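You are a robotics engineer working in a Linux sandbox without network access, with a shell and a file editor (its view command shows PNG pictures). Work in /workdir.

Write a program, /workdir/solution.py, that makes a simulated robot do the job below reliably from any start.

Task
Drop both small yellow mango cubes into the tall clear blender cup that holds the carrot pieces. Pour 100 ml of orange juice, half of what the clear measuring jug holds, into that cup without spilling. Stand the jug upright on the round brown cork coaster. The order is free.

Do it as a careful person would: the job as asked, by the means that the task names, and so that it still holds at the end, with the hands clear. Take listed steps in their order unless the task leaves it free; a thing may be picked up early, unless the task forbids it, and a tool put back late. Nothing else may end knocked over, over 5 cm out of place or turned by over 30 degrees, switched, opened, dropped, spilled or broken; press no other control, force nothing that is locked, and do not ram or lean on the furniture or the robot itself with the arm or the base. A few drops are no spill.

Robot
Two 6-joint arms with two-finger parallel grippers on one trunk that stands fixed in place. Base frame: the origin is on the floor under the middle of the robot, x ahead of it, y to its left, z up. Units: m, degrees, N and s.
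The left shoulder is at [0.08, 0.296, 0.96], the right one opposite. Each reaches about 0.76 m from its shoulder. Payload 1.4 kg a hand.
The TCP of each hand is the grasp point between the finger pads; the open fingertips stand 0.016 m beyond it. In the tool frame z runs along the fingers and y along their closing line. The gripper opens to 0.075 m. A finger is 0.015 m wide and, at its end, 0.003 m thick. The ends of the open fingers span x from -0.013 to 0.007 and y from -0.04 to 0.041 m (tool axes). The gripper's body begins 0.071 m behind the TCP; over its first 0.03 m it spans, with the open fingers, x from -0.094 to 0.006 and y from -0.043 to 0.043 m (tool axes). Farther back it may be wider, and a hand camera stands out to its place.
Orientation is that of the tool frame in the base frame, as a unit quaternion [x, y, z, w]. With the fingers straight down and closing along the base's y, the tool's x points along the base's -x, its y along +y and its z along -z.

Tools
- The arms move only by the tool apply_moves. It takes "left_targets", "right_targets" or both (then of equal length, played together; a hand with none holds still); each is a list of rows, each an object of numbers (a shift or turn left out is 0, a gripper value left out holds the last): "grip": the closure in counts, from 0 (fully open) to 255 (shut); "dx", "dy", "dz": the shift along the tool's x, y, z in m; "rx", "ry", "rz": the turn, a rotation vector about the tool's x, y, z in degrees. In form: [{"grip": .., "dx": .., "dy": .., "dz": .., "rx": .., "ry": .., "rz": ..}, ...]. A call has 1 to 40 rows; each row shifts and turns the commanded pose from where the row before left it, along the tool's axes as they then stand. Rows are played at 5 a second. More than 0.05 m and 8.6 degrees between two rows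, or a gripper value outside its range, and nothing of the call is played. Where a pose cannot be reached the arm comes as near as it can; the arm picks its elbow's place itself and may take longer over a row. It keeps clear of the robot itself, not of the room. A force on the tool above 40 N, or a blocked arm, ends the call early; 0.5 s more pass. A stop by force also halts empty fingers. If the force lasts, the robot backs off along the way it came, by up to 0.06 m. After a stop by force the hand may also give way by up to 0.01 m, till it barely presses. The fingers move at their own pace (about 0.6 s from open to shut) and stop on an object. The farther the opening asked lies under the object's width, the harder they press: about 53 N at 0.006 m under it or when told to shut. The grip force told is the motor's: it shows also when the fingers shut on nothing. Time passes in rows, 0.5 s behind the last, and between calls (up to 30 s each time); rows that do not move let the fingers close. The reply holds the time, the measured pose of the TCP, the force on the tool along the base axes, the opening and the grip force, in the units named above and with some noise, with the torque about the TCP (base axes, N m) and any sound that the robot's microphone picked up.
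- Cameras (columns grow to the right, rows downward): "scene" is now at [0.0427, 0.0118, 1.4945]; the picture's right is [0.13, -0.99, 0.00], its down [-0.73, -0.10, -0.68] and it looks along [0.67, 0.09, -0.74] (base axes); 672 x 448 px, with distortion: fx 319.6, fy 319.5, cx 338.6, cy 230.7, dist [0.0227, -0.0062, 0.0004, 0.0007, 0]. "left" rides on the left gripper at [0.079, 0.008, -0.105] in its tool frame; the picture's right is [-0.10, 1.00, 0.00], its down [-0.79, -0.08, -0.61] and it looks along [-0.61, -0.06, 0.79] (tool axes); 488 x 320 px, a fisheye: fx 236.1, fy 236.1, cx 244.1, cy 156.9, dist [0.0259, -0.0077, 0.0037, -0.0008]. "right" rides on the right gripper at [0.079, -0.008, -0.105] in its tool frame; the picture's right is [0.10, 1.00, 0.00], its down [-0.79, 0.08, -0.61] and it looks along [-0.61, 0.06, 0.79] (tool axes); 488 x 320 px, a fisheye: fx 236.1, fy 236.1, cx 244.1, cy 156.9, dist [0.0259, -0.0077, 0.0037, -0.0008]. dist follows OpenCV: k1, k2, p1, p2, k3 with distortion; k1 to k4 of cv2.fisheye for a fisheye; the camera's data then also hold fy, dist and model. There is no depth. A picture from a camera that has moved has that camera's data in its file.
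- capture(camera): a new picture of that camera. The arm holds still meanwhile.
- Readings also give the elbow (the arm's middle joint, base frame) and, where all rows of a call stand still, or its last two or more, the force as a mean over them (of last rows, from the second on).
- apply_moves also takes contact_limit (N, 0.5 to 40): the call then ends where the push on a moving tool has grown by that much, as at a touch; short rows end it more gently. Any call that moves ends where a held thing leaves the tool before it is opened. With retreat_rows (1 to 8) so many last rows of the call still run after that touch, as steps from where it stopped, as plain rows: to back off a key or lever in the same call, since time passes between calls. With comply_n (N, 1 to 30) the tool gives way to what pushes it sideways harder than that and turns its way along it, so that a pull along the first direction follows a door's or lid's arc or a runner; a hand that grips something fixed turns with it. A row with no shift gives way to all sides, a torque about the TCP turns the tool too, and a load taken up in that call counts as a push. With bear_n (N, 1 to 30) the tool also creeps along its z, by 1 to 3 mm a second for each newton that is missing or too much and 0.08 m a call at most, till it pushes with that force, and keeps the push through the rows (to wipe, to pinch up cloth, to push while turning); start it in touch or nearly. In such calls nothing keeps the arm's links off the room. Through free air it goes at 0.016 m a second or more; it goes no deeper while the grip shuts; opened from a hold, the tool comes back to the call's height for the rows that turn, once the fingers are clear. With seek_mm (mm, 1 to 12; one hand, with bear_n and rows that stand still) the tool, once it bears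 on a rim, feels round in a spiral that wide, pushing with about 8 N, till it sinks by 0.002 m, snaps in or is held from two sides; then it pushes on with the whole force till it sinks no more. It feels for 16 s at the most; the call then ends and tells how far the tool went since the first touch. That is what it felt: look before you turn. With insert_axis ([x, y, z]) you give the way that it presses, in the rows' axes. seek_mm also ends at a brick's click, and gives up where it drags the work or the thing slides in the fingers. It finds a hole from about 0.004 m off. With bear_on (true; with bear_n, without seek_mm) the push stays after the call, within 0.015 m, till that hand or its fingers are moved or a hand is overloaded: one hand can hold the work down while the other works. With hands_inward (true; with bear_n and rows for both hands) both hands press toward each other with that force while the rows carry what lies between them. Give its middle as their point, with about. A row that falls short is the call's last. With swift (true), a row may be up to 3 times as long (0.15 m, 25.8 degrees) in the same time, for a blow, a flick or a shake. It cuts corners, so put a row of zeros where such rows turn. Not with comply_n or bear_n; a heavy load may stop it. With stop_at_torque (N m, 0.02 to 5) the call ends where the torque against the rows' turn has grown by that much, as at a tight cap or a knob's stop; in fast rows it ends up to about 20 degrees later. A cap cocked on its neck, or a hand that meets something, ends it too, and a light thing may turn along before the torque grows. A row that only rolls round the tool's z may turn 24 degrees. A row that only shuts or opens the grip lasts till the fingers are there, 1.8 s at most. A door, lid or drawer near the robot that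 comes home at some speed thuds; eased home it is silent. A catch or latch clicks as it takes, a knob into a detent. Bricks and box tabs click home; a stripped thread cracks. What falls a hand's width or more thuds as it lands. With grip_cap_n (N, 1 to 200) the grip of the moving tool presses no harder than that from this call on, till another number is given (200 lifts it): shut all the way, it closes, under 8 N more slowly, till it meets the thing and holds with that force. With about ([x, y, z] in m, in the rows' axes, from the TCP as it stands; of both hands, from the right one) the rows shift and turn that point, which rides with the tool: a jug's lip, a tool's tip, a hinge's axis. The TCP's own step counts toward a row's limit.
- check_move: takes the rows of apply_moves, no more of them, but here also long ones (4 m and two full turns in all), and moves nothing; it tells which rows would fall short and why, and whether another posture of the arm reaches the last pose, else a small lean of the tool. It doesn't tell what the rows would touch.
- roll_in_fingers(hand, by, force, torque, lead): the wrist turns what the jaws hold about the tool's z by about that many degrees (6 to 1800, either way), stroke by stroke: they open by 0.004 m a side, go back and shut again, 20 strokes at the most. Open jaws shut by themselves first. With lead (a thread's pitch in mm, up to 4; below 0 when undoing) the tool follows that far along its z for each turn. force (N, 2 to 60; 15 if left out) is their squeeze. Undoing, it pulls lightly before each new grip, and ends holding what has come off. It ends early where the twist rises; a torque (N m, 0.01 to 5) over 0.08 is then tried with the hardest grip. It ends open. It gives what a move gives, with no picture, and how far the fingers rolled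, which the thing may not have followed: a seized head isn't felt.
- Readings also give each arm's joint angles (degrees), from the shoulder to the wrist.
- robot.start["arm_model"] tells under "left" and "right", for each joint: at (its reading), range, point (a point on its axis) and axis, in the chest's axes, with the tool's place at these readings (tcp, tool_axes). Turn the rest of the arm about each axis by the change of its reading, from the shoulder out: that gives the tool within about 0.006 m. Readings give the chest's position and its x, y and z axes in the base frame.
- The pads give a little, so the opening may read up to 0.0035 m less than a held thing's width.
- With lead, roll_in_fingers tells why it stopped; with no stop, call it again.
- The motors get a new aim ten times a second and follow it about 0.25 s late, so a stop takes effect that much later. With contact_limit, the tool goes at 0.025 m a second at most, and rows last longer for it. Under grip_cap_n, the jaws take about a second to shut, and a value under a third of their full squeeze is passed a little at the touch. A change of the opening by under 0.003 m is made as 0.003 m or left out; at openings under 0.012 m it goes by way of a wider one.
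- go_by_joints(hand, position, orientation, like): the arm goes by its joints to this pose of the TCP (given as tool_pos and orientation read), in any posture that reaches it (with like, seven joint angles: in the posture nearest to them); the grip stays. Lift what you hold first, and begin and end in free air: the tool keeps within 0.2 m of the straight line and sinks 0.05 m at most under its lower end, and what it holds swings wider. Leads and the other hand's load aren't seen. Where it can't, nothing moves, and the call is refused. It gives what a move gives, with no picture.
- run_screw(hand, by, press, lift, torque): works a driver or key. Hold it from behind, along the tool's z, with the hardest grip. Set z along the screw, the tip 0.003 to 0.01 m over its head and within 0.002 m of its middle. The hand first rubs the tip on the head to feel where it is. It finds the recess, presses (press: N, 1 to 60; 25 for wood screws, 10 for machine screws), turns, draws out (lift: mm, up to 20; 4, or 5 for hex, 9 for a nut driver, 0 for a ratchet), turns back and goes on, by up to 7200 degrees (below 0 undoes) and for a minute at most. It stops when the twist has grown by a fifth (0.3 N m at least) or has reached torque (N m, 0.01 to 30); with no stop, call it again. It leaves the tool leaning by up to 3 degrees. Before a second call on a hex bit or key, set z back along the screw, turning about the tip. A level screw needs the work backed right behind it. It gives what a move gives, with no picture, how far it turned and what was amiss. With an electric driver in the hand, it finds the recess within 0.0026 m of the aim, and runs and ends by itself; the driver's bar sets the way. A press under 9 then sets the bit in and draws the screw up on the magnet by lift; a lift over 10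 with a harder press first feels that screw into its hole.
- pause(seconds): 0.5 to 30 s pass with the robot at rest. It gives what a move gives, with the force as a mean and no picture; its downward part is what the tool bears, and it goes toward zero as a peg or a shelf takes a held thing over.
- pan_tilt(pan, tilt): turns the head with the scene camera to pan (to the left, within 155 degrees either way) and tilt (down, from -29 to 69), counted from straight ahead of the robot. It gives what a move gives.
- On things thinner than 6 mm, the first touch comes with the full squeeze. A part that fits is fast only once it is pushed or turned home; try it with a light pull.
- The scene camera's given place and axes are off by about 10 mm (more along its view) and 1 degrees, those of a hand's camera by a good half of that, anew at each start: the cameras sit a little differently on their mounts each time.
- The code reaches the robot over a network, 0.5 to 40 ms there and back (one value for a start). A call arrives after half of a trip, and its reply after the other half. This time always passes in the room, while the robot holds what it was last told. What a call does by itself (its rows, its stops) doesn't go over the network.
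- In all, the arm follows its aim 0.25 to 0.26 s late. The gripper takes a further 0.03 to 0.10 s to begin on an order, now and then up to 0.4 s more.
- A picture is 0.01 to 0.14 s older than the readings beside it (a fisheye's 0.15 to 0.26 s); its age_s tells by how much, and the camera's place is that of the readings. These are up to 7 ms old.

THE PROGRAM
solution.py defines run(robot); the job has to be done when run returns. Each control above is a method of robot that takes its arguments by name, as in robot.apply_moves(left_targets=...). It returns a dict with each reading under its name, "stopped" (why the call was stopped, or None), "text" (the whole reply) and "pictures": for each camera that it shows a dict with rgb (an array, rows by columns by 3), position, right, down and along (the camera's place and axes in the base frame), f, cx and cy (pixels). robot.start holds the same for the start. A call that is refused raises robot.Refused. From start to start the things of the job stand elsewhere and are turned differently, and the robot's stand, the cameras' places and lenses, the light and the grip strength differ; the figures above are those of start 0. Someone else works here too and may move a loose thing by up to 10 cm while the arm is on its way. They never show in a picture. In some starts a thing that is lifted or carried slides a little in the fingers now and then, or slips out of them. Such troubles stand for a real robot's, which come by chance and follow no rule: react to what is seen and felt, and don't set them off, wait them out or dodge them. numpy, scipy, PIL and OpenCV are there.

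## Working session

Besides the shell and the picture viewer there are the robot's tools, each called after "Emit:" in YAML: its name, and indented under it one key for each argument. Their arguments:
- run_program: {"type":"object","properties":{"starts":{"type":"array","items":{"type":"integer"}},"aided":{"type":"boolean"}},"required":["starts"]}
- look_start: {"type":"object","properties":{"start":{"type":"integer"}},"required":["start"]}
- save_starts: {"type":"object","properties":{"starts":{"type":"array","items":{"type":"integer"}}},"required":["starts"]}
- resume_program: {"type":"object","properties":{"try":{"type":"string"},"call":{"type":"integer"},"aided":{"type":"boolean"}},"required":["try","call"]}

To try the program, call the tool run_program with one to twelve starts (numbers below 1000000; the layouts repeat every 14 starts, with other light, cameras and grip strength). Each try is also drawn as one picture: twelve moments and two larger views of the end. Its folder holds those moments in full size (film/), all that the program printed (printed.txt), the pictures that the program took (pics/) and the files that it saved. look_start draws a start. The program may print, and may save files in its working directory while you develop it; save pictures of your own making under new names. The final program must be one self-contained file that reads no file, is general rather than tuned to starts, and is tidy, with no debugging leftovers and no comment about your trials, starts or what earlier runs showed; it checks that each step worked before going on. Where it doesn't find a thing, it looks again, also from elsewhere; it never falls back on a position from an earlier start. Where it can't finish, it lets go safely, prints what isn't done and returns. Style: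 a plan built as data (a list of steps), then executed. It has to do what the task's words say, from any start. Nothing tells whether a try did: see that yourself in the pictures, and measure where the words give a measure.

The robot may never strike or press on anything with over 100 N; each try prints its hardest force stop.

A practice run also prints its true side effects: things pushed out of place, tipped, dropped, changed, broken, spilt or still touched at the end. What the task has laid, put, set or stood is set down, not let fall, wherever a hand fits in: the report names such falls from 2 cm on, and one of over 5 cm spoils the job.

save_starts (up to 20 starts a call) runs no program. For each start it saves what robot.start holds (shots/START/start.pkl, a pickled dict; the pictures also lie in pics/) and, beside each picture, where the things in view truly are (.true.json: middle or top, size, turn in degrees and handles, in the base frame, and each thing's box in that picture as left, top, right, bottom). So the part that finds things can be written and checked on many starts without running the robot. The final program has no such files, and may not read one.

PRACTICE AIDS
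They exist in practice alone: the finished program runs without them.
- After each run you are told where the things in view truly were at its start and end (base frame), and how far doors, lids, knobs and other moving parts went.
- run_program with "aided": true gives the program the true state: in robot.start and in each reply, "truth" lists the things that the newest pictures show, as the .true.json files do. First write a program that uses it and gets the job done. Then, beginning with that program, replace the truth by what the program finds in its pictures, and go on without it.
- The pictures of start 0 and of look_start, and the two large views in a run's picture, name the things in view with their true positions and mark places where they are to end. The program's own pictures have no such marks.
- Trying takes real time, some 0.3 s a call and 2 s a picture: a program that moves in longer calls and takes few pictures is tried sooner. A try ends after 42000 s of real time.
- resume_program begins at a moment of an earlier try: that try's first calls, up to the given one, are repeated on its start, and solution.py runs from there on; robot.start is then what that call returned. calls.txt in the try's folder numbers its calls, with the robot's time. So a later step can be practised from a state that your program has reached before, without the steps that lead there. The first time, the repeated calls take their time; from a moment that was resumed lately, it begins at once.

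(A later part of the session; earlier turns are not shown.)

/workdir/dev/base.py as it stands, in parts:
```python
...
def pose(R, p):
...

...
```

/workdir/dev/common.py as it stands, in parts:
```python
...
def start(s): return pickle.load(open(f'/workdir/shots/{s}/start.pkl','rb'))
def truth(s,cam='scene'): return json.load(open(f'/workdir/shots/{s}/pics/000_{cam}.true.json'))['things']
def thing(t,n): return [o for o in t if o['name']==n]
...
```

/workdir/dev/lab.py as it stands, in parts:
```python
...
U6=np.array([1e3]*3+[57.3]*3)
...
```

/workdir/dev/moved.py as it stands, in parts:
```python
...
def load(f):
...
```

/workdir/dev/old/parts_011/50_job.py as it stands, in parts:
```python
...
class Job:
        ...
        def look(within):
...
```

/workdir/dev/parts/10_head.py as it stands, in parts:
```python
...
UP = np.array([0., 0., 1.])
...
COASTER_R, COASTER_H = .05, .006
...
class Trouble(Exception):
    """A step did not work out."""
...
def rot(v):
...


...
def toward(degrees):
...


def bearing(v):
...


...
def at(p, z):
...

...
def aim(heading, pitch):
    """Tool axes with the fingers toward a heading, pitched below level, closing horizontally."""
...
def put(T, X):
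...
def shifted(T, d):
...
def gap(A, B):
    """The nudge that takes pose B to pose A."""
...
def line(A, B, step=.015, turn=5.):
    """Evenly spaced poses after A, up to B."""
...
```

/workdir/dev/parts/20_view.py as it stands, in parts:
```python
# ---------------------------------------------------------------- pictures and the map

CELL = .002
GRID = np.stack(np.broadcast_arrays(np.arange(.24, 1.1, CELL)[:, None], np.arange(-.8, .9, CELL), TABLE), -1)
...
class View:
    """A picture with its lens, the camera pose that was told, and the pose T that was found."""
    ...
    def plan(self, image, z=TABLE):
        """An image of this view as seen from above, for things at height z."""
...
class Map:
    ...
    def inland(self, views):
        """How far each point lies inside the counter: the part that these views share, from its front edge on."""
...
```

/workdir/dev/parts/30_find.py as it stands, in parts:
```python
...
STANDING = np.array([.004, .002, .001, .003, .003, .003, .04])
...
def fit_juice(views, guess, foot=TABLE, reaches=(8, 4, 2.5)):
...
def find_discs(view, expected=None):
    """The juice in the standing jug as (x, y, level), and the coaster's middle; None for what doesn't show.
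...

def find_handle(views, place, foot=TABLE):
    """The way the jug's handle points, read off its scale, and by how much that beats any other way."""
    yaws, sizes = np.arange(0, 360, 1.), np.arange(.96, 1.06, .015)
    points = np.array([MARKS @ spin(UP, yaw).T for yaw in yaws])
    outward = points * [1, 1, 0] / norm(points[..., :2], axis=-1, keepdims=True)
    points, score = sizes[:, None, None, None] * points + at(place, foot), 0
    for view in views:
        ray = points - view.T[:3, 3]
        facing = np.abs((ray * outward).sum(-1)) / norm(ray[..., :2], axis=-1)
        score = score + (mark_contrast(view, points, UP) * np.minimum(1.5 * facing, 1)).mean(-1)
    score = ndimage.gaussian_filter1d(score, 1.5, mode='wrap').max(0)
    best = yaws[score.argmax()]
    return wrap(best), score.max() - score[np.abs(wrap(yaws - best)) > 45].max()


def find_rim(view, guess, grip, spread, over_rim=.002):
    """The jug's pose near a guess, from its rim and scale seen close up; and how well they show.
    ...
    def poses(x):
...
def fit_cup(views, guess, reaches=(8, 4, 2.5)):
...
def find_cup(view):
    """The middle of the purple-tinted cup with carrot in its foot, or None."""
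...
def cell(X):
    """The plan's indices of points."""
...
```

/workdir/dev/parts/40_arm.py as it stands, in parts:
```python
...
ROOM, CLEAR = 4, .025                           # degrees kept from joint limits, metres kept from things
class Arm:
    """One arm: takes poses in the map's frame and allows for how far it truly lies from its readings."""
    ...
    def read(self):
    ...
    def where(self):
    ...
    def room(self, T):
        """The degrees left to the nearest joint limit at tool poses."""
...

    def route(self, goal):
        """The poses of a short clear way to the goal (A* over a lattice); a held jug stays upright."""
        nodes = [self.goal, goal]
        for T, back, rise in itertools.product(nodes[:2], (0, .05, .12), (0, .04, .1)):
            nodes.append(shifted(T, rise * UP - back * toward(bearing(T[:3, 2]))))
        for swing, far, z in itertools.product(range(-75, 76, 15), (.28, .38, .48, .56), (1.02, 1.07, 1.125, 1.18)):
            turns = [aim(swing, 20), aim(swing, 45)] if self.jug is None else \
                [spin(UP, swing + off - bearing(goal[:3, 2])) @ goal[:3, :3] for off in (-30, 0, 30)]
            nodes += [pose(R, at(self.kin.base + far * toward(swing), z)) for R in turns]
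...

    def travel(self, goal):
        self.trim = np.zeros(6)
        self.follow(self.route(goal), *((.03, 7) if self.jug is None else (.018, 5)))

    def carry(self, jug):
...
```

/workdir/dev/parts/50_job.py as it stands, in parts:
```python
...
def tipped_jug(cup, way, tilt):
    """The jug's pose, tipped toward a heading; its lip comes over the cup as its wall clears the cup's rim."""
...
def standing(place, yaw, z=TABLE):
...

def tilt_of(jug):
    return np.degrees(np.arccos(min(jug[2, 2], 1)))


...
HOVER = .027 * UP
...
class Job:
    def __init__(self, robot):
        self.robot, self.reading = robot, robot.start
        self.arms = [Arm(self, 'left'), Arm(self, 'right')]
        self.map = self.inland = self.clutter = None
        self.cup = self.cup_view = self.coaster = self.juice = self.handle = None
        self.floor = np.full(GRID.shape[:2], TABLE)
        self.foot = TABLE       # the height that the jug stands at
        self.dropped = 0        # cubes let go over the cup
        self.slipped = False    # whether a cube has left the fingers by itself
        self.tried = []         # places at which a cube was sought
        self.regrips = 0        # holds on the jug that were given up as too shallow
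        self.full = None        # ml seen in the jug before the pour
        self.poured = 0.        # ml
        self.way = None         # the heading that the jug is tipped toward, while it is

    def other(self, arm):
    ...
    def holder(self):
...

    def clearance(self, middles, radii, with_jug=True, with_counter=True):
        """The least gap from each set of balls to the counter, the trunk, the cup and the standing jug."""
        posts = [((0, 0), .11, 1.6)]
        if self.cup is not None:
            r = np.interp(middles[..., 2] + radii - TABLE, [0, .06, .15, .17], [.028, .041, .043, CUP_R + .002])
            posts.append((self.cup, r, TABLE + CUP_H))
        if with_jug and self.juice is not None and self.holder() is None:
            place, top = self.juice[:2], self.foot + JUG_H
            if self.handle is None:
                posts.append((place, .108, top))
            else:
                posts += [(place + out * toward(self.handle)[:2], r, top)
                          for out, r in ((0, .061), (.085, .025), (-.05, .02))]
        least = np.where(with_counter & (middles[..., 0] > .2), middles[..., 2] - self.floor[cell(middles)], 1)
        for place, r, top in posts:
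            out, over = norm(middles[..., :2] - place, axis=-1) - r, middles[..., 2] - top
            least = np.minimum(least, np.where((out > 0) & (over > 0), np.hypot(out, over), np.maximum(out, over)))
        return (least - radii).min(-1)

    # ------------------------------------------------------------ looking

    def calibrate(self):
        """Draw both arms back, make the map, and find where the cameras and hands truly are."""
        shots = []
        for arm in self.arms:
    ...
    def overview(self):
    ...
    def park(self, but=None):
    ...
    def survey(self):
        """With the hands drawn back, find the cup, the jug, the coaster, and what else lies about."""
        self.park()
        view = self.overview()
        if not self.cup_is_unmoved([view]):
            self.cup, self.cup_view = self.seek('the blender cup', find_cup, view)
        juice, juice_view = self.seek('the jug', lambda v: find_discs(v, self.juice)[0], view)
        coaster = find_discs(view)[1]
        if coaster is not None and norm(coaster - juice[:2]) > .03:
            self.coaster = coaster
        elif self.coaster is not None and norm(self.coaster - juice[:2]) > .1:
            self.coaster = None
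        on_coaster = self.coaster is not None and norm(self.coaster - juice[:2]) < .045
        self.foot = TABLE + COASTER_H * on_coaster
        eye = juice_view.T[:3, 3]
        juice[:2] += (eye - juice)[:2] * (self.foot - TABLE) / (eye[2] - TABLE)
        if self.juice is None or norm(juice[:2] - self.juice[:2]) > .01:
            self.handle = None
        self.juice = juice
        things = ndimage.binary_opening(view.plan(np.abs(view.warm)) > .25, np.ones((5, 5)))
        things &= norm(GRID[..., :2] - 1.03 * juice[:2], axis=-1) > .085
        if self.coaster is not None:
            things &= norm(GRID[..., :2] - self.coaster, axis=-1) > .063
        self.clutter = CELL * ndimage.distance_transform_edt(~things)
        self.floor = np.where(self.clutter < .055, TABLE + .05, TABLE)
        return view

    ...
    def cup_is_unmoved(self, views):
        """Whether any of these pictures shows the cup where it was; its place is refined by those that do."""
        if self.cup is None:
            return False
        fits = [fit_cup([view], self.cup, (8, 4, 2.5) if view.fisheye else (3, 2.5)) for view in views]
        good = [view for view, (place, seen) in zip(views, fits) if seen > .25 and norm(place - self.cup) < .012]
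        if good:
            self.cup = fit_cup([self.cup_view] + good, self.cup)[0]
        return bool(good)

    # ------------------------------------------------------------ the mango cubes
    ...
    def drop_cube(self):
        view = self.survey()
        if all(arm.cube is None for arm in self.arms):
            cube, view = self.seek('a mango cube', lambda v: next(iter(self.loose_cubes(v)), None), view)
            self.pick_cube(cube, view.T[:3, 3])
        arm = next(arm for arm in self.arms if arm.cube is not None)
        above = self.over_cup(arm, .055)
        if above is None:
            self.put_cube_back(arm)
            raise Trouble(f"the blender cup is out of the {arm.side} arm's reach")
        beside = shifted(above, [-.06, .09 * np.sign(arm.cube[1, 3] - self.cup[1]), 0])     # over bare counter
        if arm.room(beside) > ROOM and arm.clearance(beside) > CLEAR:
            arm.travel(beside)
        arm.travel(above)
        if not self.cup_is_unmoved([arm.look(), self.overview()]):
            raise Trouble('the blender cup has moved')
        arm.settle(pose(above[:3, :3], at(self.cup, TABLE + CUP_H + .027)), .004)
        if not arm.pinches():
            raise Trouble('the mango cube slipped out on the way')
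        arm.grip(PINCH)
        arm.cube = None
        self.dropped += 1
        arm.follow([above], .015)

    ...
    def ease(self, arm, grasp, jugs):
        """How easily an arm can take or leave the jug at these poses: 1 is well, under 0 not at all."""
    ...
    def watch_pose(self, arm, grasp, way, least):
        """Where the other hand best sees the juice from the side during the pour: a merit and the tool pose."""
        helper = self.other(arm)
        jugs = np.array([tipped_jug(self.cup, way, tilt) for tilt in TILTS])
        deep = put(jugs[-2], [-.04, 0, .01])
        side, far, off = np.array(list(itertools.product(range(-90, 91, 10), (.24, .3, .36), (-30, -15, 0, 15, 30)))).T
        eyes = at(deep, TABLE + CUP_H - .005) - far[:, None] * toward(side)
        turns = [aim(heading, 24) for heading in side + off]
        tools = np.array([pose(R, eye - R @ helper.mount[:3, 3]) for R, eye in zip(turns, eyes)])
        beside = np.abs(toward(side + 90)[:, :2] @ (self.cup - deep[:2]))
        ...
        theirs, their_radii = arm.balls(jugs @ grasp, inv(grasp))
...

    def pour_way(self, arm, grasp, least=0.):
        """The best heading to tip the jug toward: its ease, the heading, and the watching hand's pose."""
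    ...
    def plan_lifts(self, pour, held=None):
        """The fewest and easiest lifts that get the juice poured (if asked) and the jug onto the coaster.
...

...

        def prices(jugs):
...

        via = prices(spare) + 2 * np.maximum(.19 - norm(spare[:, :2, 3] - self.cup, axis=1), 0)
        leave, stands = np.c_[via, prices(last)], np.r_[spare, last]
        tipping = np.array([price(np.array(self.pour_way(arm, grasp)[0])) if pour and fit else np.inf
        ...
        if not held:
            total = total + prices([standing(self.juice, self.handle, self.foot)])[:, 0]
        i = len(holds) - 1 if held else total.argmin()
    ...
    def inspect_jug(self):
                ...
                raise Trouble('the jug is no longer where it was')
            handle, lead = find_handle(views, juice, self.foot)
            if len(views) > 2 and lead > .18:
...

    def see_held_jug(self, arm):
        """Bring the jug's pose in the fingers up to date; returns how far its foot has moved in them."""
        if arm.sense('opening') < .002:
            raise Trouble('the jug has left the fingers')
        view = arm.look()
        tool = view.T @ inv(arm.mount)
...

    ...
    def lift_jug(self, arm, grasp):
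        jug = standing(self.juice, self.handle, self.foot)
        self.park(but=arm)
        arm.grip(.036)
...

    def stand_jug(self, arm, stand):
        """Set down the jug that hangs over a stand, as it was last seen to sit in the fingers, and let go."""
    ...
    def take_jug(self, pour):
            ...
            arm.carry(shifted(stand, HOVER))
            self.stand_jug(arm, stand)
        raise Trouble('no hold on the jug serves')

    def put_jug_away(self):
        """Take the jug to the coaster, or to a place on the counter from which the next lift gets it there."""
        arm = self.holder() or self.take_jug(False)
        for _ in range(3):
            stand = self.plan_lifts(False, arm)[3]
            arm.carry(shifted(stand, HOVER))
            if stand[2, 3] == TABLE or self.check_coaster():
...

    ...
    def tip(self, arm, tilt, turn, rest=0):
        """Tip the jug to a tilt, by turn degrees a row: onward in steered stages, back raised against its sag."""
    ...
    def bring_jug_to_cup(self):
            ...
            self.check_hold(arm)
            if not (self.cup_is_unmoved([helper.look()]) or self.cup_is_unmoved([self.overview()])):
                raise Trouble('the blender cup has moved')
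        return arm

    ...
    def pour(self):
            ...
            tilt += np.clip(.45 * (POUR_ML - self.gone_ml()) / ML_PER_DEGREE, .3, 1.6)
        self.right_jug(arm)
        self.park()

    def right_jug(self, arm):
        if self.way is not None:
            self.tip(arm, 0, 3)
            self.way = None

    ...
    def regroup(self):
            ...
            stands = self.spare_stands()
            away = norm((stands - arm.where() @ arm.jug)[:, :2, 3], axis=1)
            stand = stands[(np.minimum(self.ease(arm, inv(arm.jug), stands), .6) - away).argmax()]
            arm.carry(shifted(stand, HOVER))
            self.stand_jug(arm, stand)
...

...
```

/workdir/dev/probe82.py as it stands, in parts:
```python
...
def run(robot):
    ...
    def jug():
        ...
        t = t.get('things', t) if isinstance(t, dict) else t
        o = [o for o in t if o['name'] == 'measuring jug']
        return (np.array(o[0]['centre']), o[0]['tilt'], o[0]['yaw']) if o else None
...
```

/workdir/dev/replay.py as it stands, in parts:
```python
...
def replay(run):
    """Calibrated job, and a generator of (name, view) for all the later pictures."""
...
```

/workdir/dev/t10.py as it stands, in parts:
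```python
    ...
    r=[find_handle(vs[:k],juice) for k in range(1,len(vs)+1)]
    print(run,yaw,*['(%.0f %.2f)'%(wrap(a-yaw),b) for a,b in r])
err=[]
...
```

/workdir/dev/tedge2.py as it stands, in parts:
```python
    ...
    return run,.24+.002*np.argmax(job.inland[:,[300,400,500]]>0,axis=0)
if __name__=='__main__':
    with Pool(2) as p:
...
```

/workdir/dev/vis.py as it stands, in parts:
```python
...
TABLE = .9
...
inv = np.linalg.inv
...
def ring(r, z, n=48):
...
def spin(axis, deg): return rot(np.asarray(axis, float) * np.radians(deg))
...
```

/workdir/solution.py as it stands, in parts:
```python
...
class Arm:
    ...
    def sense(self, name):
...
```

```bash
cd /workdir/dev; cat > plansim.py <<'EOF'
import sys,os
os.environ['OMP_NUM_THREADS']=os.environ['OPENBLAS_NUM_THREADS']='1'
from lab import *
from multiprocessing import Pool
LOG=[]
def follow(self,poses,*a,**k):
    path=np.concatenate([line(A,B) for A,B in zip([self.goal]+list(poses),poses)])
    if self.jug is not None: LOG.append(path@self.jug)
    self.goal=path[-1]
Arm.follow=follow; Arm.where=lambda self:self.goal
def setup(s,dyaw=0,place=None):
    st=start(s);t=truth(s)
    class R: start=st
    job=Job(R());g=lambda n:thing(t,n)[0]
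    for a in job.arms: a.goal=a.home
    job.cup=np.array(g('blender cup')['centre'][:2]);job.coaster=np.array(g('coaster')['centre'][:2])
    j=g('measuring jug');job.handle=j['yaw']+dyaw
    juice=job.juice=at(np.array(j['centre'])-.0185*toward(j['yaw']),.03)
    edge=job.cup[0]-.225
    counter=(GRID[...,0]>edge)&(GRID[...,0]<.79)&(np.abs(GRID[...,1]-job.cup[1]+.08)<.68)
    job.inland=CELL*ndimage.distance_transform_edt(np.pad(counter,1))[1:-1,1:-1]
    view=View(st['pictures']['scene'])
    things=ndimage.binary_opening(view.plan(np.abs(view.warm))>.25,np.ones((5,5)))&(GRID[...,0]>edge+.12)
    things&=(norm(GRID[...,:2]-1.03*juice[:2],axis=-1)>.1)&(norm(GRID[...,:2]-job.coaster,axis=-1)>.08)
    things&=(GRID[...,0]>job.cup[0]+.02)|(norm(GRID[...,:2]-job.cup,axis=-1)<.1)
    job.clutter=CELL*ndimage.distance_transform_edt(~things);job.floor=np.where(job.clutter<.055,TABLE+.05,TABLE)
    if place is not None: job.juice=at(place,.03)
    return job
def sim(args):
    s,dyaw=args[:2];job=setup(*args);LOG.clear();words=[];pour=True;t0=time.time();lifts=0;stands=[]
    def put_down(arm,stand):
        arm.carry(shifted(stand,HOVER));arm.jug=None;arm.goal=shifted(arm.goal,.023*UP)
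        job.handle,job.juice=bearing(stand[:3,0]),at(stand[:3,3],.03);job.park()
        if stand[2,3]==TABLE: stands.append(job.inland[cell(stand[:3,3])]);words.append('stand(%.2f,%.2f in %.0f)'%(*stand[:2,3],stands[-1]*1e3))
        return stand[2,3]>TABLE
    try:
        for lifts in range(1,7):
            arm,grasp,pours,stand=job.plan_lifts(pour)
            jug=standing(job.juice,job.handle);words.append(arm.side[0].upper()+'%.1f'%job.ease(arm,grasp,[jug])[0])
            arm.travel(shifted(jug@grasp,.05*UP));arm.jug=inv(grasp);arm.goal=shifted(jug@grasp,HOVER)
            if pours:
                e,way,watch=job.pour_way(arm,grasp,-.3);upright=tipped_jug(job.cup,way,0);words.append('pour%.1f@%d'%(e,way))
                low=pose(upright[:3,:3],at(upright[:3,3],TABLE)+HOVER-.01*toward(way))@inv(arm.jug)
                if arm.room(low)>ROOM and arm.clearance(low,arm.jug)>.02: arm.travel(low)
                arm.carry(upright);pour=False
                stand=job.plan_lifts(False,arm)[3]
            if put_down(arm,stand): break
    except Trouble as e: words.append('TROUBLE '+str(e))
    P=np.concatenate(LOG)[:,:3,3] if LOG else np.zeros((2,3));d=np.r_[0,np.minimum(norm(np.diff(P,axis=0),axis=1),.03)]
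    inl=job.inland[cell(P)]
    return s,dyaw,lifts,d.sum(),d[inl<.05].sum(),d[P[:,2]-TABLE>.045].sum(),P[:,2].max()-TABLE,time.time()-t0,' '.join(words)
if __name__=='__main__':
    jobs=[(1000+s,dy) for s in range(14) for dy in eval(sys.argv[1])]
    with Pool(2) as p: R=p.map(sim,jobs,1)
    for r in R: print(r[0]%14,'%4d lifts %d path %.2f off %.2f high %.2f max %.3f %.0fs'%r[1:8],r[8])
    print('mean',np.mean([r[2:7] for r in R],0).round(3).tolist())
EOF
time timeout 570 python3 plansim.py '(-6,6)'
```

```text
6   -6 lifts 1 path 0.62 off 0.00 high 0.41 max 0.092 4s L1.0 pour0.1@-144
6    6 lifts 1 path 0.63 off 0.00 high 0.41 max 0.092 4s L1.0 pour0.1@-144
7   -6 lifts 1 path 1.09 off 0.12 high 1.01 max 0.092 6s L0.4 pour0.9@114
7    6 lifts 2 path 1.05 off 0.07 high 0.73 max 0.092 8s L1.0 stand(0.46,0.40 in 160) L1.0 pour0.9@114
8   -6 lifts 2 path 0.68 off 0.00 high 0.13 max 0.065 4s L1.0 stand(0.49,0.12 in 138) R1.0 pour0.9@-66
8    6 lifts 2 path 0.68 off 0.00 high 0.13 max 0.065 4s L1.0 stand(0.49,0.12 in 138) R1.0 pour0.9@-66
9   -6 lifts 2 path 0.67 off 0.00 high 0.07 max 0.065 7s L1.0 stand(0.49,0.21 in 188) L1.0 pour0.9@60
9    6 lifts 2 path 0.67 off 0.00 high 0.07 max 0.065 7s L1.0 stand(0.49,0.21 in 188) L1.0 pour0.9@60
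10   -6 lifts 2 path 0.74 off 0.03 high 0.12 max 0.065 5s L1.0 stand(0.38,0.18 in 76) R1.0 pour0.9@-66
10    6 lifts 2 path 0.74 off 0.03 high 0.12 max 0.065 5s L1.0 stand(0.38,0.18 in 76) R1.0 pour0.9@-66
11   -6 lifts 1 path 0.60 off 0.03 high 0.12 max 0.065 4s R1.0 pour0.9@-66
11    6 lifts 1 path 0.60 off 0.03 high 0.12 max 0.065 4s R1.0 pour0.9@-66
12   -6 lifts 2 path 0.70 off 0.08 high 0.09 max 0.065 5s L0.8 stand(0.49,0.24 in 138) L0.6 pour0.9@54
12    6 lifts 3 path 0.73 off 0.07 high 0.09 max 0.065 7s L1.0 stand(0.63,0.26 in 158) L1.0 stand(0.55,0.26 in 194) L0.9 pour0.9@54
13   -6 lifts 2 path 0.65 off 0.12 high 0.18 max 0.065 5s L1.0 stand(0.44,0.15 in 82) R1.0 pour0.9@-54
13    6 lifts 2 path 0.65 off 0.12 high 0.18 max 0.065 5s L1.0 stand(0.44,0.15 in 82) R1.0 pour0.9@-54
0   -6 lifts 2 path 1.22 off 0.17 high 0.12 max 0.065 7s L1.0 stand(0.44,-0.18 in 132) R1.0 pour0.9@-66
0    6 lifts 2 path 1.22 off 0.18 high 0.12 max 0.065 7s L1.0 stand(0.44,-0.18 in 132) R1.0 pour0.9@-66
1   -6 lifts 1 path 0.52 off 0.00 high 0.05 max 0.065 4s L0.6 pour0.8@48
1    6 lifts 1 path 0.54 off 0.03 high 0.05 max 0.065 4s L0.9 pour0.8@48
2   -6 lifts 2 path 0.61 off 0.19 high 0.12 max 0.065 6s L1.0 stand(0.44,0.18 in 132) R1.0 pour0.9@-66
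2    6 lifts 2 path 0.61 off 0.19 high 0.12 max 0.065 6s L1.0 stand(0.44,0.18 in 132) R1.0 pour0.9@-66
3   -6 lifts 2 path 0.79 off 0.03 high 0.13 max 0.065 6s L1.0 stand(0.38,0.12 in 76) R0.9 pour0.9@-78
3    6 lifts 2 path 1.14 off 0.06 high 0.10 max 0.065 5s L1.0 pour0.8@48 stand(0.44,0.12 in 132) R1.0
4   -6 lifts 1 path 0.95 off 0.26 high 0.86 max 0.092 5s L1.0 pour0.1@-144
4    6 lifts 1 path 0.96 off 0.26 high 0.86 max 0.092 5s L0.8 pour0.1@-144
5   -6 lifts 2 path 0.53 off 0.00 high 0.06 max 0.065 5s L1.0 stand(0.52,0.26 in 166) L0.9 pour0.9@54
5    6 lifts 2 path 0.54 off 0.00 high 0.06 max 0.065 5s L1.0 stand(0.52,0.26 in 166) L0.9 pour0.9@54
mean [1.714, 0.755, 0.074, 0.238, 0.071]
real	1m19.988s
user	2m34.399s
sys	0m0.621s
```

```bash
cd /workdir/dev; cat > sub.py <<'EOF'
def sub(f,a,b):
    p='/workdir/dev/parts/'+f;t=open(p).read();assert t.count(a)==1,(f,a,t.count(a));open(p,'w').write(t.replace(a,b))
EOF
python3 - <<'EOF'
from sub import sub
t=open('parts/40_arm.py').read()
a=t.index('    def route(self, goal):');b=t.index('    def travel(self, goal):')
new='''    def waypoints(self, goal):
        """The two ends of a way, and poses that it may lead through; in all of them a held jug is upright."""
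        def turns(swing):
            return [aim(swing, 20), aim(swing, 45)] if self.jug is None else \\
                [spin(UP, swing + off - bearing(goal[:3, 2])) @ goal[:3, :3] for off in (-30, 0, 30)]

        nodes = [self.goal, goal]
        for T, back, rise in itertools.product(nodes[:2], (0, .05, .12), (0, .04, .1)):
            nodes.append(shifted(T, rise * UP - back * toward(bearing(T[:3, 2]))))
        for swing, far, z in itertools.product(range(-75, 76, 15), (.28, .38, .48, .56), (1.02, 1.07, 1.125, 1.18)):
            nodes += [pose(R, at(self.kin.base + far * toward(swing), z)) for R in turns(swing)]
        if self.jug is not None:
            for foot in np.r_[ring(.145, .03, 16), ring(.175, .03, 16)] + at(self.job.cup, TABLE):
                nodes += [pose(R, foot - R @ self.jug[:3, 3]) for R in turns(bearing(foot - self.kin.base))]
        return np.array(nodes)

    def route(self, goal):
        """The poses of a short clear way to the goal (A*); a held jug keeps low and over the counter if it can."""
        nodes = self.waypoints(goal)
        room, clear = self.room(nodes[:2]), self.clearance(nodes[:2], self.jug)
        turns = Rotation.from_matrix(nodes[:, :3, :3])

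        def allowed(poses):
            """Near the two ends, as little leeway will do as they have themselves."""
            away = norm(poses[:, None, :3, 3] - nodes[:2, :3, 3], axis=-1)
            need = np.minimum(CLEAR, (clear - .004 + .2 * away).min(1))
            return (self.room(poses) > min(ROOM, *room - 1)) & (self.clearance(poses, self.jug) > need)

        def costs(i):
            length = norm((nodes - nodes[i])[:, :3, 3], axis=1) + .1 * (turns * turns[i].inv()).magnitude()
            if self.jug is not None:
                feet = (nodes @ self.jug)[:, :3, 3]
                length *= 1 + self.job.risk(np.linspace(feet[i], feet, 9)).mean(0)
            return length + .03

        usable, done, queue, onward = np.flatnonzero(allowed(nodes)), set(), [(0, 0, [0])], costs(1)
        while queue:
            _, spent, way = heapq.heappop(queue)
            if way[-1] in done or len(way) > 1 and not allowed(line(nodes[way[-2]], nodes[way[-1]])).all():
                continue
            if way[-1] == 1:
                return nodes[way[1:]]
            done.add(way[-1])
            cost = spent + costs(way[-1])
            for i in set(usable) - done:
                heapq.heappush(queue, (cost[i] + (i != 1) * onward[i], cost[i], way + [i]))
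        raise Trouble(f'the {self.side} arm has no clear way')

'''
open('parts/40_arm.py','w').write(t[:a]+new+t[b:])
sub('50_job.py','''        return (least - radii).min(-1)

''','''        return (least - radii).min(-1)

    def risk(self, feet):
        """How unsafe the jug is with its foot at these points, for their height and for the counter's edge."""
        return 20 * np.maximum(feet[..., 2] - TABLE - .03, 0) + 200 * np.maximum(.12 - self.inland[cell(feet)], 0) ** 2

''')
sub('50_job.py','''        via = prices(spare) + 2 * np.maximum(.19 - norm(spare[:, :2, 3] - self.cup, axis=1), 0)
''','''        near_cup = np.maximum(.19 - norm(spare[:, :2, 3] - self.cup, axis=1), 0)
        via = prices(spare) + 2 * near_cup + self.risk(spare[:, :3, 3])
''')
sub('50_job.py','''            away = norm((stands - arm.where() @ arm.jug)[:, :2, 3], axis=1)
            stand = stands[(np.minimum(self.ease(arm, inv(arm.jug), stands), .6) - away).argmax()]
''','''            cost = norm((stands - arm.where() @ arm.jug)[:, :2, 3], axis=1) + .5 * self.risk(stands[:, :3, 3])
            stand = stands[(cost - np.minimum(self.ease(arm, inv(arm.jug), stands), .6)).argmin()]
''')
EOF
python3 lint.py; time timeout 570 python3 plansim.py '(-6,6)'
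```

```text
unused set() long []
6   -6 lifts 1 path 0.61 off 0.00 high 0.30 max 0.092 4s L1.0 pour0.1@-144
6    6 lifts 1 path 0.61 off 0.00 high 0.30 max 0.092 4s L1.0 pour0.1@-144
7   -6 lifts 1 path 1.03 off 0.00 high 0.26 max 0.092 4s L0.4 pour0.9@114
7    6 lifts 2 path 0.96 off 0.00 high 0.26 max 0.092 6s L1.0 stand(0.46,0.40 in 160) L1.0 pour0.9@114
8   -6 lifts 2 path 0.67 off 0.00 high 0.08 max 0.065 4s L1.0 stand(0.49,0.12 in 138) R1.0 pour0.9@-66
8    6 lifts 2 path 0.67 off 0.00 high 0.08 max 0.065 4s L1.0 stand(0.49,0.12 in 138) R1.0 pour0.9@-66
9   -6 lifts 2 path 0.58 off 0.00 high 0.07 max 0.065 5s L1.0 stand(0.49,0.21 in 188) L1.0 pour0.9@60
9    6 lifts 2 path 0.58 off 0.00 high 0.07 max 0.065 6s L1.0 stand(0.49,0.21 in 188) L1.0 pour0.9@60
10   -6 lifts 2 path 0.61 off 0.00 high 0.06 max 0.065 5s L1.0 stand(0.44,0.18 in 132) R1.0 pour0.9@-66
10    6 lifts 2 path 0.62 off 0.00 high 0.06 max 0.065 5s L1.0 stand(0.44,0.18 in 132) R0.9 pour0.9@-66
11   -6 lifts 1 path 0.54 off 0.00 high 0.06 max 0.065 3s R1.0 pour0.9@-66
11    6 lifts 1 path 0.54 off 0.00 high 0.06 max 0.065 3s R1.0 pour0.9@-66
12   -6 lifts 2 path 0.64 off 0.00 high 0.09 max 0.065 5s L0.8 stand(0.49,0.24 in 138) L0.6 pour0.9@54
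12    6 lifts 3 path 0.66 off 0.00 high 0.09 max 0.065 7s L1.0 stand(0.63,0.24 in 158) L1.0 stand(0.55,0.26 in 194) L0.9 pour0.9@54
13   -6 lifts 2 path 0.53 off 0.00 high 0.07 max 0.065 5s L1.0 stand(0.46,0.15 in 110) R1.0 pour0.9@-54
13    6 lifts 2 path 0.53 off 0.00 high 0.07 max 0.065 5s L1.0 stand(0.46,0.15 in 110) R1.0 pour0.9@-54
0   -6 lifts 2 path 1.03 off 0.00 high 0.06 max 0.065 6s L1.0 stand(0.44,-0.18 in 132) R1.0 pour0.9@-66
0    6 lifts 2 path 1.02 off 0.00 high 0.06 max 0.065 6s L1.0 stand(0.44,-0.18 in 132) R1.0 pour0.9@-66
1   -6 lifts 1 path 0.46 off 0.00 high 0.05 max 0.065 4s L0.6 pour0.8@48
1    6 lifts 1 path 0.46 off 0.00 high 0.05 max 0.065 4s L0.9 pour0.8@48
2   -6 lifts 2 path 0.57 off 0.00 high 0.06 max 0.065 6s L1.0 stand(0.44,0.18 in 132) R1.0 pour0.9@-66
2    6 lifts 2 path 0.57 off 0.00 high 0.06 max 0.065 6s L1.0 stand(0.44,0.18 in 132) R1.0 pour0.9@-66
3   -6 lifts 2 path 1.05 off 0.00 high 0.06 max 0.065 5s L1.0 pour0.8@48 stand(0.44,0.12 in 132) R1.0
3    6 lifts 2 path 1.05 off 0.00 high 0.06 max 0.065 5s L1.0 pour0.8@48 stand(0.44,0.12 in 132) R1.0
4   -6 lifts 1 path 0.86 off 0.00 high 0.32 max 0.092 4s L1.0 pour0.1@-144
4    6 lifts 1 path 0.88 off 0.00 high 0.32 max 0.092 4s L0.8 pour0.1@-144
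5   -6 lifts 2 path 0.50 off 0.00 high 0.06 max 0.065 5s L1.0 stand(0.52,0.26 in 166) L0.9 pour0.9@54
5    6 lifts 2 path 0.50 off 0.00 high 0.06 max 0.065 4s L1.0 stand(0.52,0.26 in 166) L0.9 pour0.9@54
mean [1.714, 0.691, 0.0, 0.114, 0.071]
real	1m12.844s
user	2m19.225s
sys	0m0.552s
```

```bash
cd /workdir/dev; python3 - <<'EOF'
import pickle,numpy as np,glob
for f in sorted(glob.glob('rep_*.pkl')):
    d=pickle.load(open(f,'rb'));print(f)
    o=d['out']
    for i,(name,ties,off,seen,found,eye,pitch) in enumerate(o):
        if eye[0]<.25 and eye[2]<1.3 and abs(eye[1])>.42 and 'scene' in o[i-1][0]:
            s=o[i-1]
            r=lambda v:None if v is None else (v*1e3).round().astype(int).tolist()
            print('  ',name,ties,r(off),'%.2f'%seen,r(found),'| head',r(s[2]),'%.2f'%s[3],r(s[4]))
EOF
```

```text
rep_071_start79.pkl
   113_right 355 [-3, -5] 0.84 [-3, -5] | head [0, 0] 0.64 [0, 0]
rep_071_start80.pkl
   107_right 363 [-2, -4] 0.80 [-2, -4] | head [2, -1] 0.59 [2, -1]
   146_left 307 [5, -6] 0.68 [22, -28] | head [11, 0] 0.11 None
rep_071_start81.pkl
   109_left 335 [3, -8] 0.31 None | head [6, -4] 0.11 None
rep_071_start82.pkl
   113_right 364 [-6, -5] 0.93 [-6, -5] | head [-1, 0] 0.64 [-1, 0]
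   151_right 366 [-6, -5] 0.89 [-6, -5] | head [0, 0] 0.57 [0, 0]
rep_071_start83.pkl
   104_right 326 [-6, -4] 0.86 [-7, -4] | head [-1, 0] 0.69 [-1, 0]
   143_left 261 [5, -5] 0.47 None | head [2, 0] 0.65 [2, 0]
rep_071_start84.pkl
   100_right 356 [-2, -2] 0.79 [-3, -2] | head [1, 0] 0.66 [2, 0]
   126_right 356 [-5, -5] 0.86 [-5, -5] | head [1, 0] 0.66 [1, 0]
   170_left 315 [-5, 5] 0.86 [-5, 5] | head [1, 0] 0.64 [1, 0]
   196_left 323 [-4, 4] 0.88 [-4, 4] | head [1, 0] 0.62 [1, 0]
   268_left 300 [8, -9] 0.31 None | head [-1, -2] 0.17 None
rep_071_start85.pkl
   111_right 433 [-3, -4] 0.80 [-3, -4] | head [-1, 1] 0.65 [-1, 1]
   216_right 425 [-4, -6] 0.35 [98, 91] | head [4, 1] 0.19 None
rep_072_start79.pkl
   127_right 355 [-2, -5] 0.80 [-2, -5] | head [1, 0] 0.62 [1, 0]
   143_right 355 [-2, -4] 0.88 [-2, -4] | head [1, 0] 0.65 [1, 0]
   184_right 351 [-2, -5] 0.90 [-2, -5] | head [1, 0] 0.70 [1, 0]
   220_right 355 [-2, -4] 0.82 [-2, -4] | head [1, 0] 0.66 [1, 0]
   272_right 391 [-2, -5] 0.78 [-3, -5] | head [8, 0] 0.25 None
   316_right 396 [-3, -4] 0.79 [-3, -5] | head [3, -1] 0.25 None
```

```bash
cd /workdir/dev; python3 - <<'EOF'
from sub import sub
J='50_job.py'
sub(J,'''        fits = [fit_cup([view], self.cup, (8, 4, 2.5) if view.fisheye else (3, 2.5)) for view in views]
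        good = [view for view, (place, seen) in zip(views, fits) if seen > .25 and norm(place - self.cup) < .012]
        if good:
            self.cup = fit_cup([self.cup_view] + good, self.cup)[0]
        return bool(good)
''','''        good = []
        for view in views:
            place, seen = fit_cup([view], self.cup, (8, 4, 2.5) if view.fisheye else (3, 2.5))
            sight = self.cup - view.T[:2, 3]
            along, across, _ = at(place - self.cup, 0) @ spin(UP, bearing(sight))
            blurred = np.clip(.08 * norm(sight) * view.fisheye, .012, .022)     # a level look tells distance poorly
            if seen > .25 and np.hypot(along / blurred, across / .012) < 1:
                good.append(view)
        if good:
            self.cup = fit_cup([self.cup_view] + good, self.cup)[0]
        return bool(good)

    def check_cup(self, arm, may_be_hidden=False):
        """Go on only if the head or this hand sees the cup where it was; if it shows elsewhere, note where."""
        views = [self.overview(), arm.look()]
        if self.cup_is_unmoved(views):
            return
        for view in views:
            cup = find_cup(view)
            if cup is not None and .02 < norm(cup - self.cup) < .13:
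                self.right_jug()
                self.cup, self.cup_view = cup, view
                raise Trouble('the blender cup has moved')
        if not may_be_hidden:
            raise Trouble('the blender cup does not show where it was')
''')
sub(J,'''        beside = shifted(above, [-.06''','''        self.check_cup(self.other(arm), may_be_hidden=True)
        beside = shifted(above, [-.06''')
sub(J,'''        if not self.cup_is_unmoved([arm.look(), self.overview()]):
            raise Trouble('the blender cup has moved')
''','''        self.check_cup(arm)
''')
sub(J,'''            if not (self.cup_is_unmoved([helper.look()]) or self.cup_is_unmoved([self.overview()])):
                raise Trouble('the blender cup has moved')
''','''            self.check_cup(helper)
''')
sub(J,'''        helper = self.other(arm)
        _, way, watch =''','''        helper = self.other(arm)
        self.check_cup(helper, may_be_hidden=True)
        _, way, watch =''')
sub(J,'''            arm.travel(low)
            self.see_held_jug(arm)
''','''            arm.travel(low)
            self.see_held_jug(arm)
            self.check_cup(helper, may_be_hidden=True)
''')
sub(J,'''        self.right_jug(arm)
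        self.park()

    def right_jug(self, arm):
        if self.way is not None:
            self.tip(arm, 0, 3)
''','''        self.right_jug()
        self.park()

    def right_jug(self):
        if self.way is not None:
            self.tip(self.holder(), 0, 3)
''')
sub(J,'''            self.right_jug(arm)
            with suppress''','''            self.right_jug()
            with suppress''')
# the jug that rests partly on the coaster
sub(J,'''        self.foot = TABLE       # the height that the jug stands at
''','''        self.foot = TABLE       # the height that the jug stands at
        self.lean = np.eye(3)   # how it leans, if its foot is partly on the coaster
''')
sub(J,'''        on_coaster = self.coaster is not None and norm(self.coaster - juice[:2]) < .045
        self.foot = TABLE + COASTER_H * on_coaster
''','''        self.foot, self.lean = footing(None if self.coaster is None else juice[:2] - self.coaster)
''')
sub(J,'''def tilt_of(jug):''','''def footing(off):
    """The height and the lean of a jug that rests so far off the coaster's middle."""
    if off is None or norm(off) > 1.9 * COASTER_R:
        return TABLE, np.eye(3)
    if norm(off) < COASTER_R:
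        return TABLE + COASTER_H, np.eye(3)
    slope = COASTER_H / norm(off)
    return TABLE + slope * COASTER_R, rot(slope * toward(bearing(off) + 90))


def tilt_of(jug):''')
sub(J,'''    def clearance(self, middles''','''    def resting_jug(self):
        return pose(self.lean @ spin(UP, self.handle), at(self.juice, self.foot))

    def clearance(self, middles''')
sub(J,"prices([standing(self.juice, self.handle, self.foot)])","prices([self.resting_jug()])")
sub(J,"        jug = standing(self.juice, self.handle, self.foot)\n","        jug = self.resting_jug()\n")
sub(J,"find_handle(views, juice, self.foot)","find_handle(views, pose(self.lean, at(juice, self.foot)))")
sub('30_find.py','''def find_handle(views, place, foot=TABLE):
    """The way the jug's handle points, read off its scale, and by how much that beats any other way."""''','''def find_handle(views, base):
    """The way that the handle of a jug on this base points, read off its scale; and its lead over any other way."""''')
sub('30_find.py',"sizes[:, None, None, None] * points + at(place, foot), 0","put(base, sizes[:, None, None, None] * points), 0")
EOF
python3 lint.py; grep -n "standing(" parts/*.py
cat > tlean.py <<'EOF'
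from replay import *
job,rest=replay('072_start85');V={}
for name,v in rest:
    V[name]=v
    if int(name[:3])>312: break
job.coaster=find_discs(V['014_scene'])[1]
for first,names in (('243_scene',['245_right','247_right','249_right','251_right']),('278_scene',['281_right','283_right','285_right','287_right'])):
    v=V[first];juice=find_discs(v)[0];print('juice',juice*1e3,'coaster',job.coaster*1e3,find_discs(v)[1],norm(juice[:2]-job.coaster)*1e3)
    for foot,lean in (TABLE,np.eye(3)),footing(juice[:2]-job.coaster):
        for k in range(2,5):
            vs=[v]+[V[n] for n in names[:k]]
            j,seen=fit_juice(vs,juice,foot)
            print('%.4f'%foot,k,j*1e3,'%.2f'%seen,'%.0f %.2f'%find_handle(vs,pose(lean,at(j,foot))))
        h=find_handle(vs,pose(lean,at(j,foot)))[0];jug=pose(lean@spin(UP,h),at(j,foot))
        w=V['272_right'];grip=put(w.T@inv(job.arms[1].mount),[0,0,0])-.036*UP
        found,score=find_rim(w,jug,grip,STANDING);print('rim',gap(found,jug)*U6,'%.2f'%score)
EOF
python3 tlean.py
```

```text
unused set() long []
parts/50_job.py:15:def standing(place, yaw, z=TABLE):
parts/50_job.py:377:        jugs = np.array([standing(p, yaw, z) for p in places for yaw in range(0, 360, 10)])
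juice [ 403.1 -132.4   32.2] coaster [ 406.4 -191.9] None 59.59645719865614
0.9000 2 [ 403.2 -130.    34.1] 0.69 104 0.13
0.9000 3 [ 403.5 -129.8   34.1] 0.66 103 0.11
0.9000 4 [ 403.1 -129.4   34.1] 0.61 103 0.15
rim [ 1.  -0.4  2.9 -0.4 -0.   0.1] 0.55
0.9050 2 [ 400.2 -130.9   31.3] 0.82 -125 0.32
0.9050 3 [ 400.2 -131.    31.4] 0.77 -125 0.41
0.9050 4 [ 400.1 -130.8   31.5] 0.72 -125 0.44
rim [-1.4 -4.7  0.8 -0.3 -0.4 -2.7] 1.05
juice [ 403.  -132.2   32.1] coaster [ 406.4 -191.9] None 59.73678756649421
0.9000 2 [ 403.2 -130.1   34.1] 0.68 97 0.07
0.9000 3 [ 403.5 -129.9   34.2] 0.65 97 0.05
0.9000 4 [ 403.1 -129.5   34.2] 0.60 117 0.09
rim [-0.8  3.7  0.   0.1 -0.2  0.9] 0.63
0.9050 2 [ 400.2 -130.9   31.3] 0.81 -125 0.33
0.9050 3 [ 400.2 -131.    31.5] 0.76 -125 0.46
0.9050 4 [ 400.  -130.9   31.6] 0.72 -125 0.52
rim [ 0.2 -1.7  0.2 -0.3 -0.1  1.5] 1.15
```

```bash
cd /workdir/dev; python3 - <<'EOF'
from sub import sub
J='50_job.py'
sub(J,'''        if self.way is not None:
            self.tip(self.holder(), 0, 3)
            self.way = None
''','''        if self.holder() and self.way is not None:
            self.tip(self.holder(), 0, 3)
        self.way = None
''')
sub(J,'''            if arm.sense('opening') < .002:
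                arm.jug, arm.load = None, 0.
''','''            if arm.jug is not None and arm.sense('opening') < .002:
                self.juice[:2], self.handle = (arm.where() @ arm.jug)[:2, 3], None
                arm.jug, arm.load = None, 0.
''')
sub(J,'''        arm = self.holder()
        if arm:
            self.right_jug()
''','''        self.right_jug()
        arm = self.holder()
        if arm:
''')
sub(J,'''            self.stand_jug(arm, stand)
        self.way = None
        self.park()
''','''            self.stand_jug(arm, stand)
        self.park()
''')
EOF
python3 lint.py; sed -n '/def regroup/,$p' parts/50_job.py; cat parts/*.py stale.py > ../solution.py
```

```text
unused set() long []
    def regroup(self):
        """Stand a held jug on the nearest free part of the counter, and get both hands clear."""
        for arm in self.arms:
            if arm.cube is not None and not arm.pinches():
                arm.cube, self.slipped = None, True
                self.dropped += int(norm(arm.where()[:2, 3] - self.cup) < CUP_R)
            if arm.jug is not None and arm.sense('opening') < .002:
                self.juice[:2], self.handle = (arm.where() @ arm.jug)[:2, 3], None
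                arm.jug, arm.load = None, 0.
            if arm.jug is None and arm.cube is None and arm.clearance(arm.where()) < CLEAR:
                with suppress(Trouble):
                    arm.grip(max(arm.sense('opening'), .036))
                    arm.follow([arm.stand_off(arm.goal, 0, .05)], .012)
        self.right_jug()
        arm = self.holder()
        if arm:
            with suppress(Trouble):
                self.park()
            stands = self.spare_stands()
            cost = norm((stands - arm.where() @ arm.jug)[:, :2, 3], axis=1) + .5 * self.risk(stands[:, :3, 3])
            stand = stands[(cost - np.minimum(self.ease(arm, inv(arm.jug), stands), .6)).argmin()]
            arm.carry(shifted(stand, HOVER))
            self.stand_jug(arm, stand)
        self.park()

    def let_go(self):
        self.regroup()
        for arm in self.arms:
            if arm.cube is not None:
                self.put_cube_back(arm)
        self.park()
```

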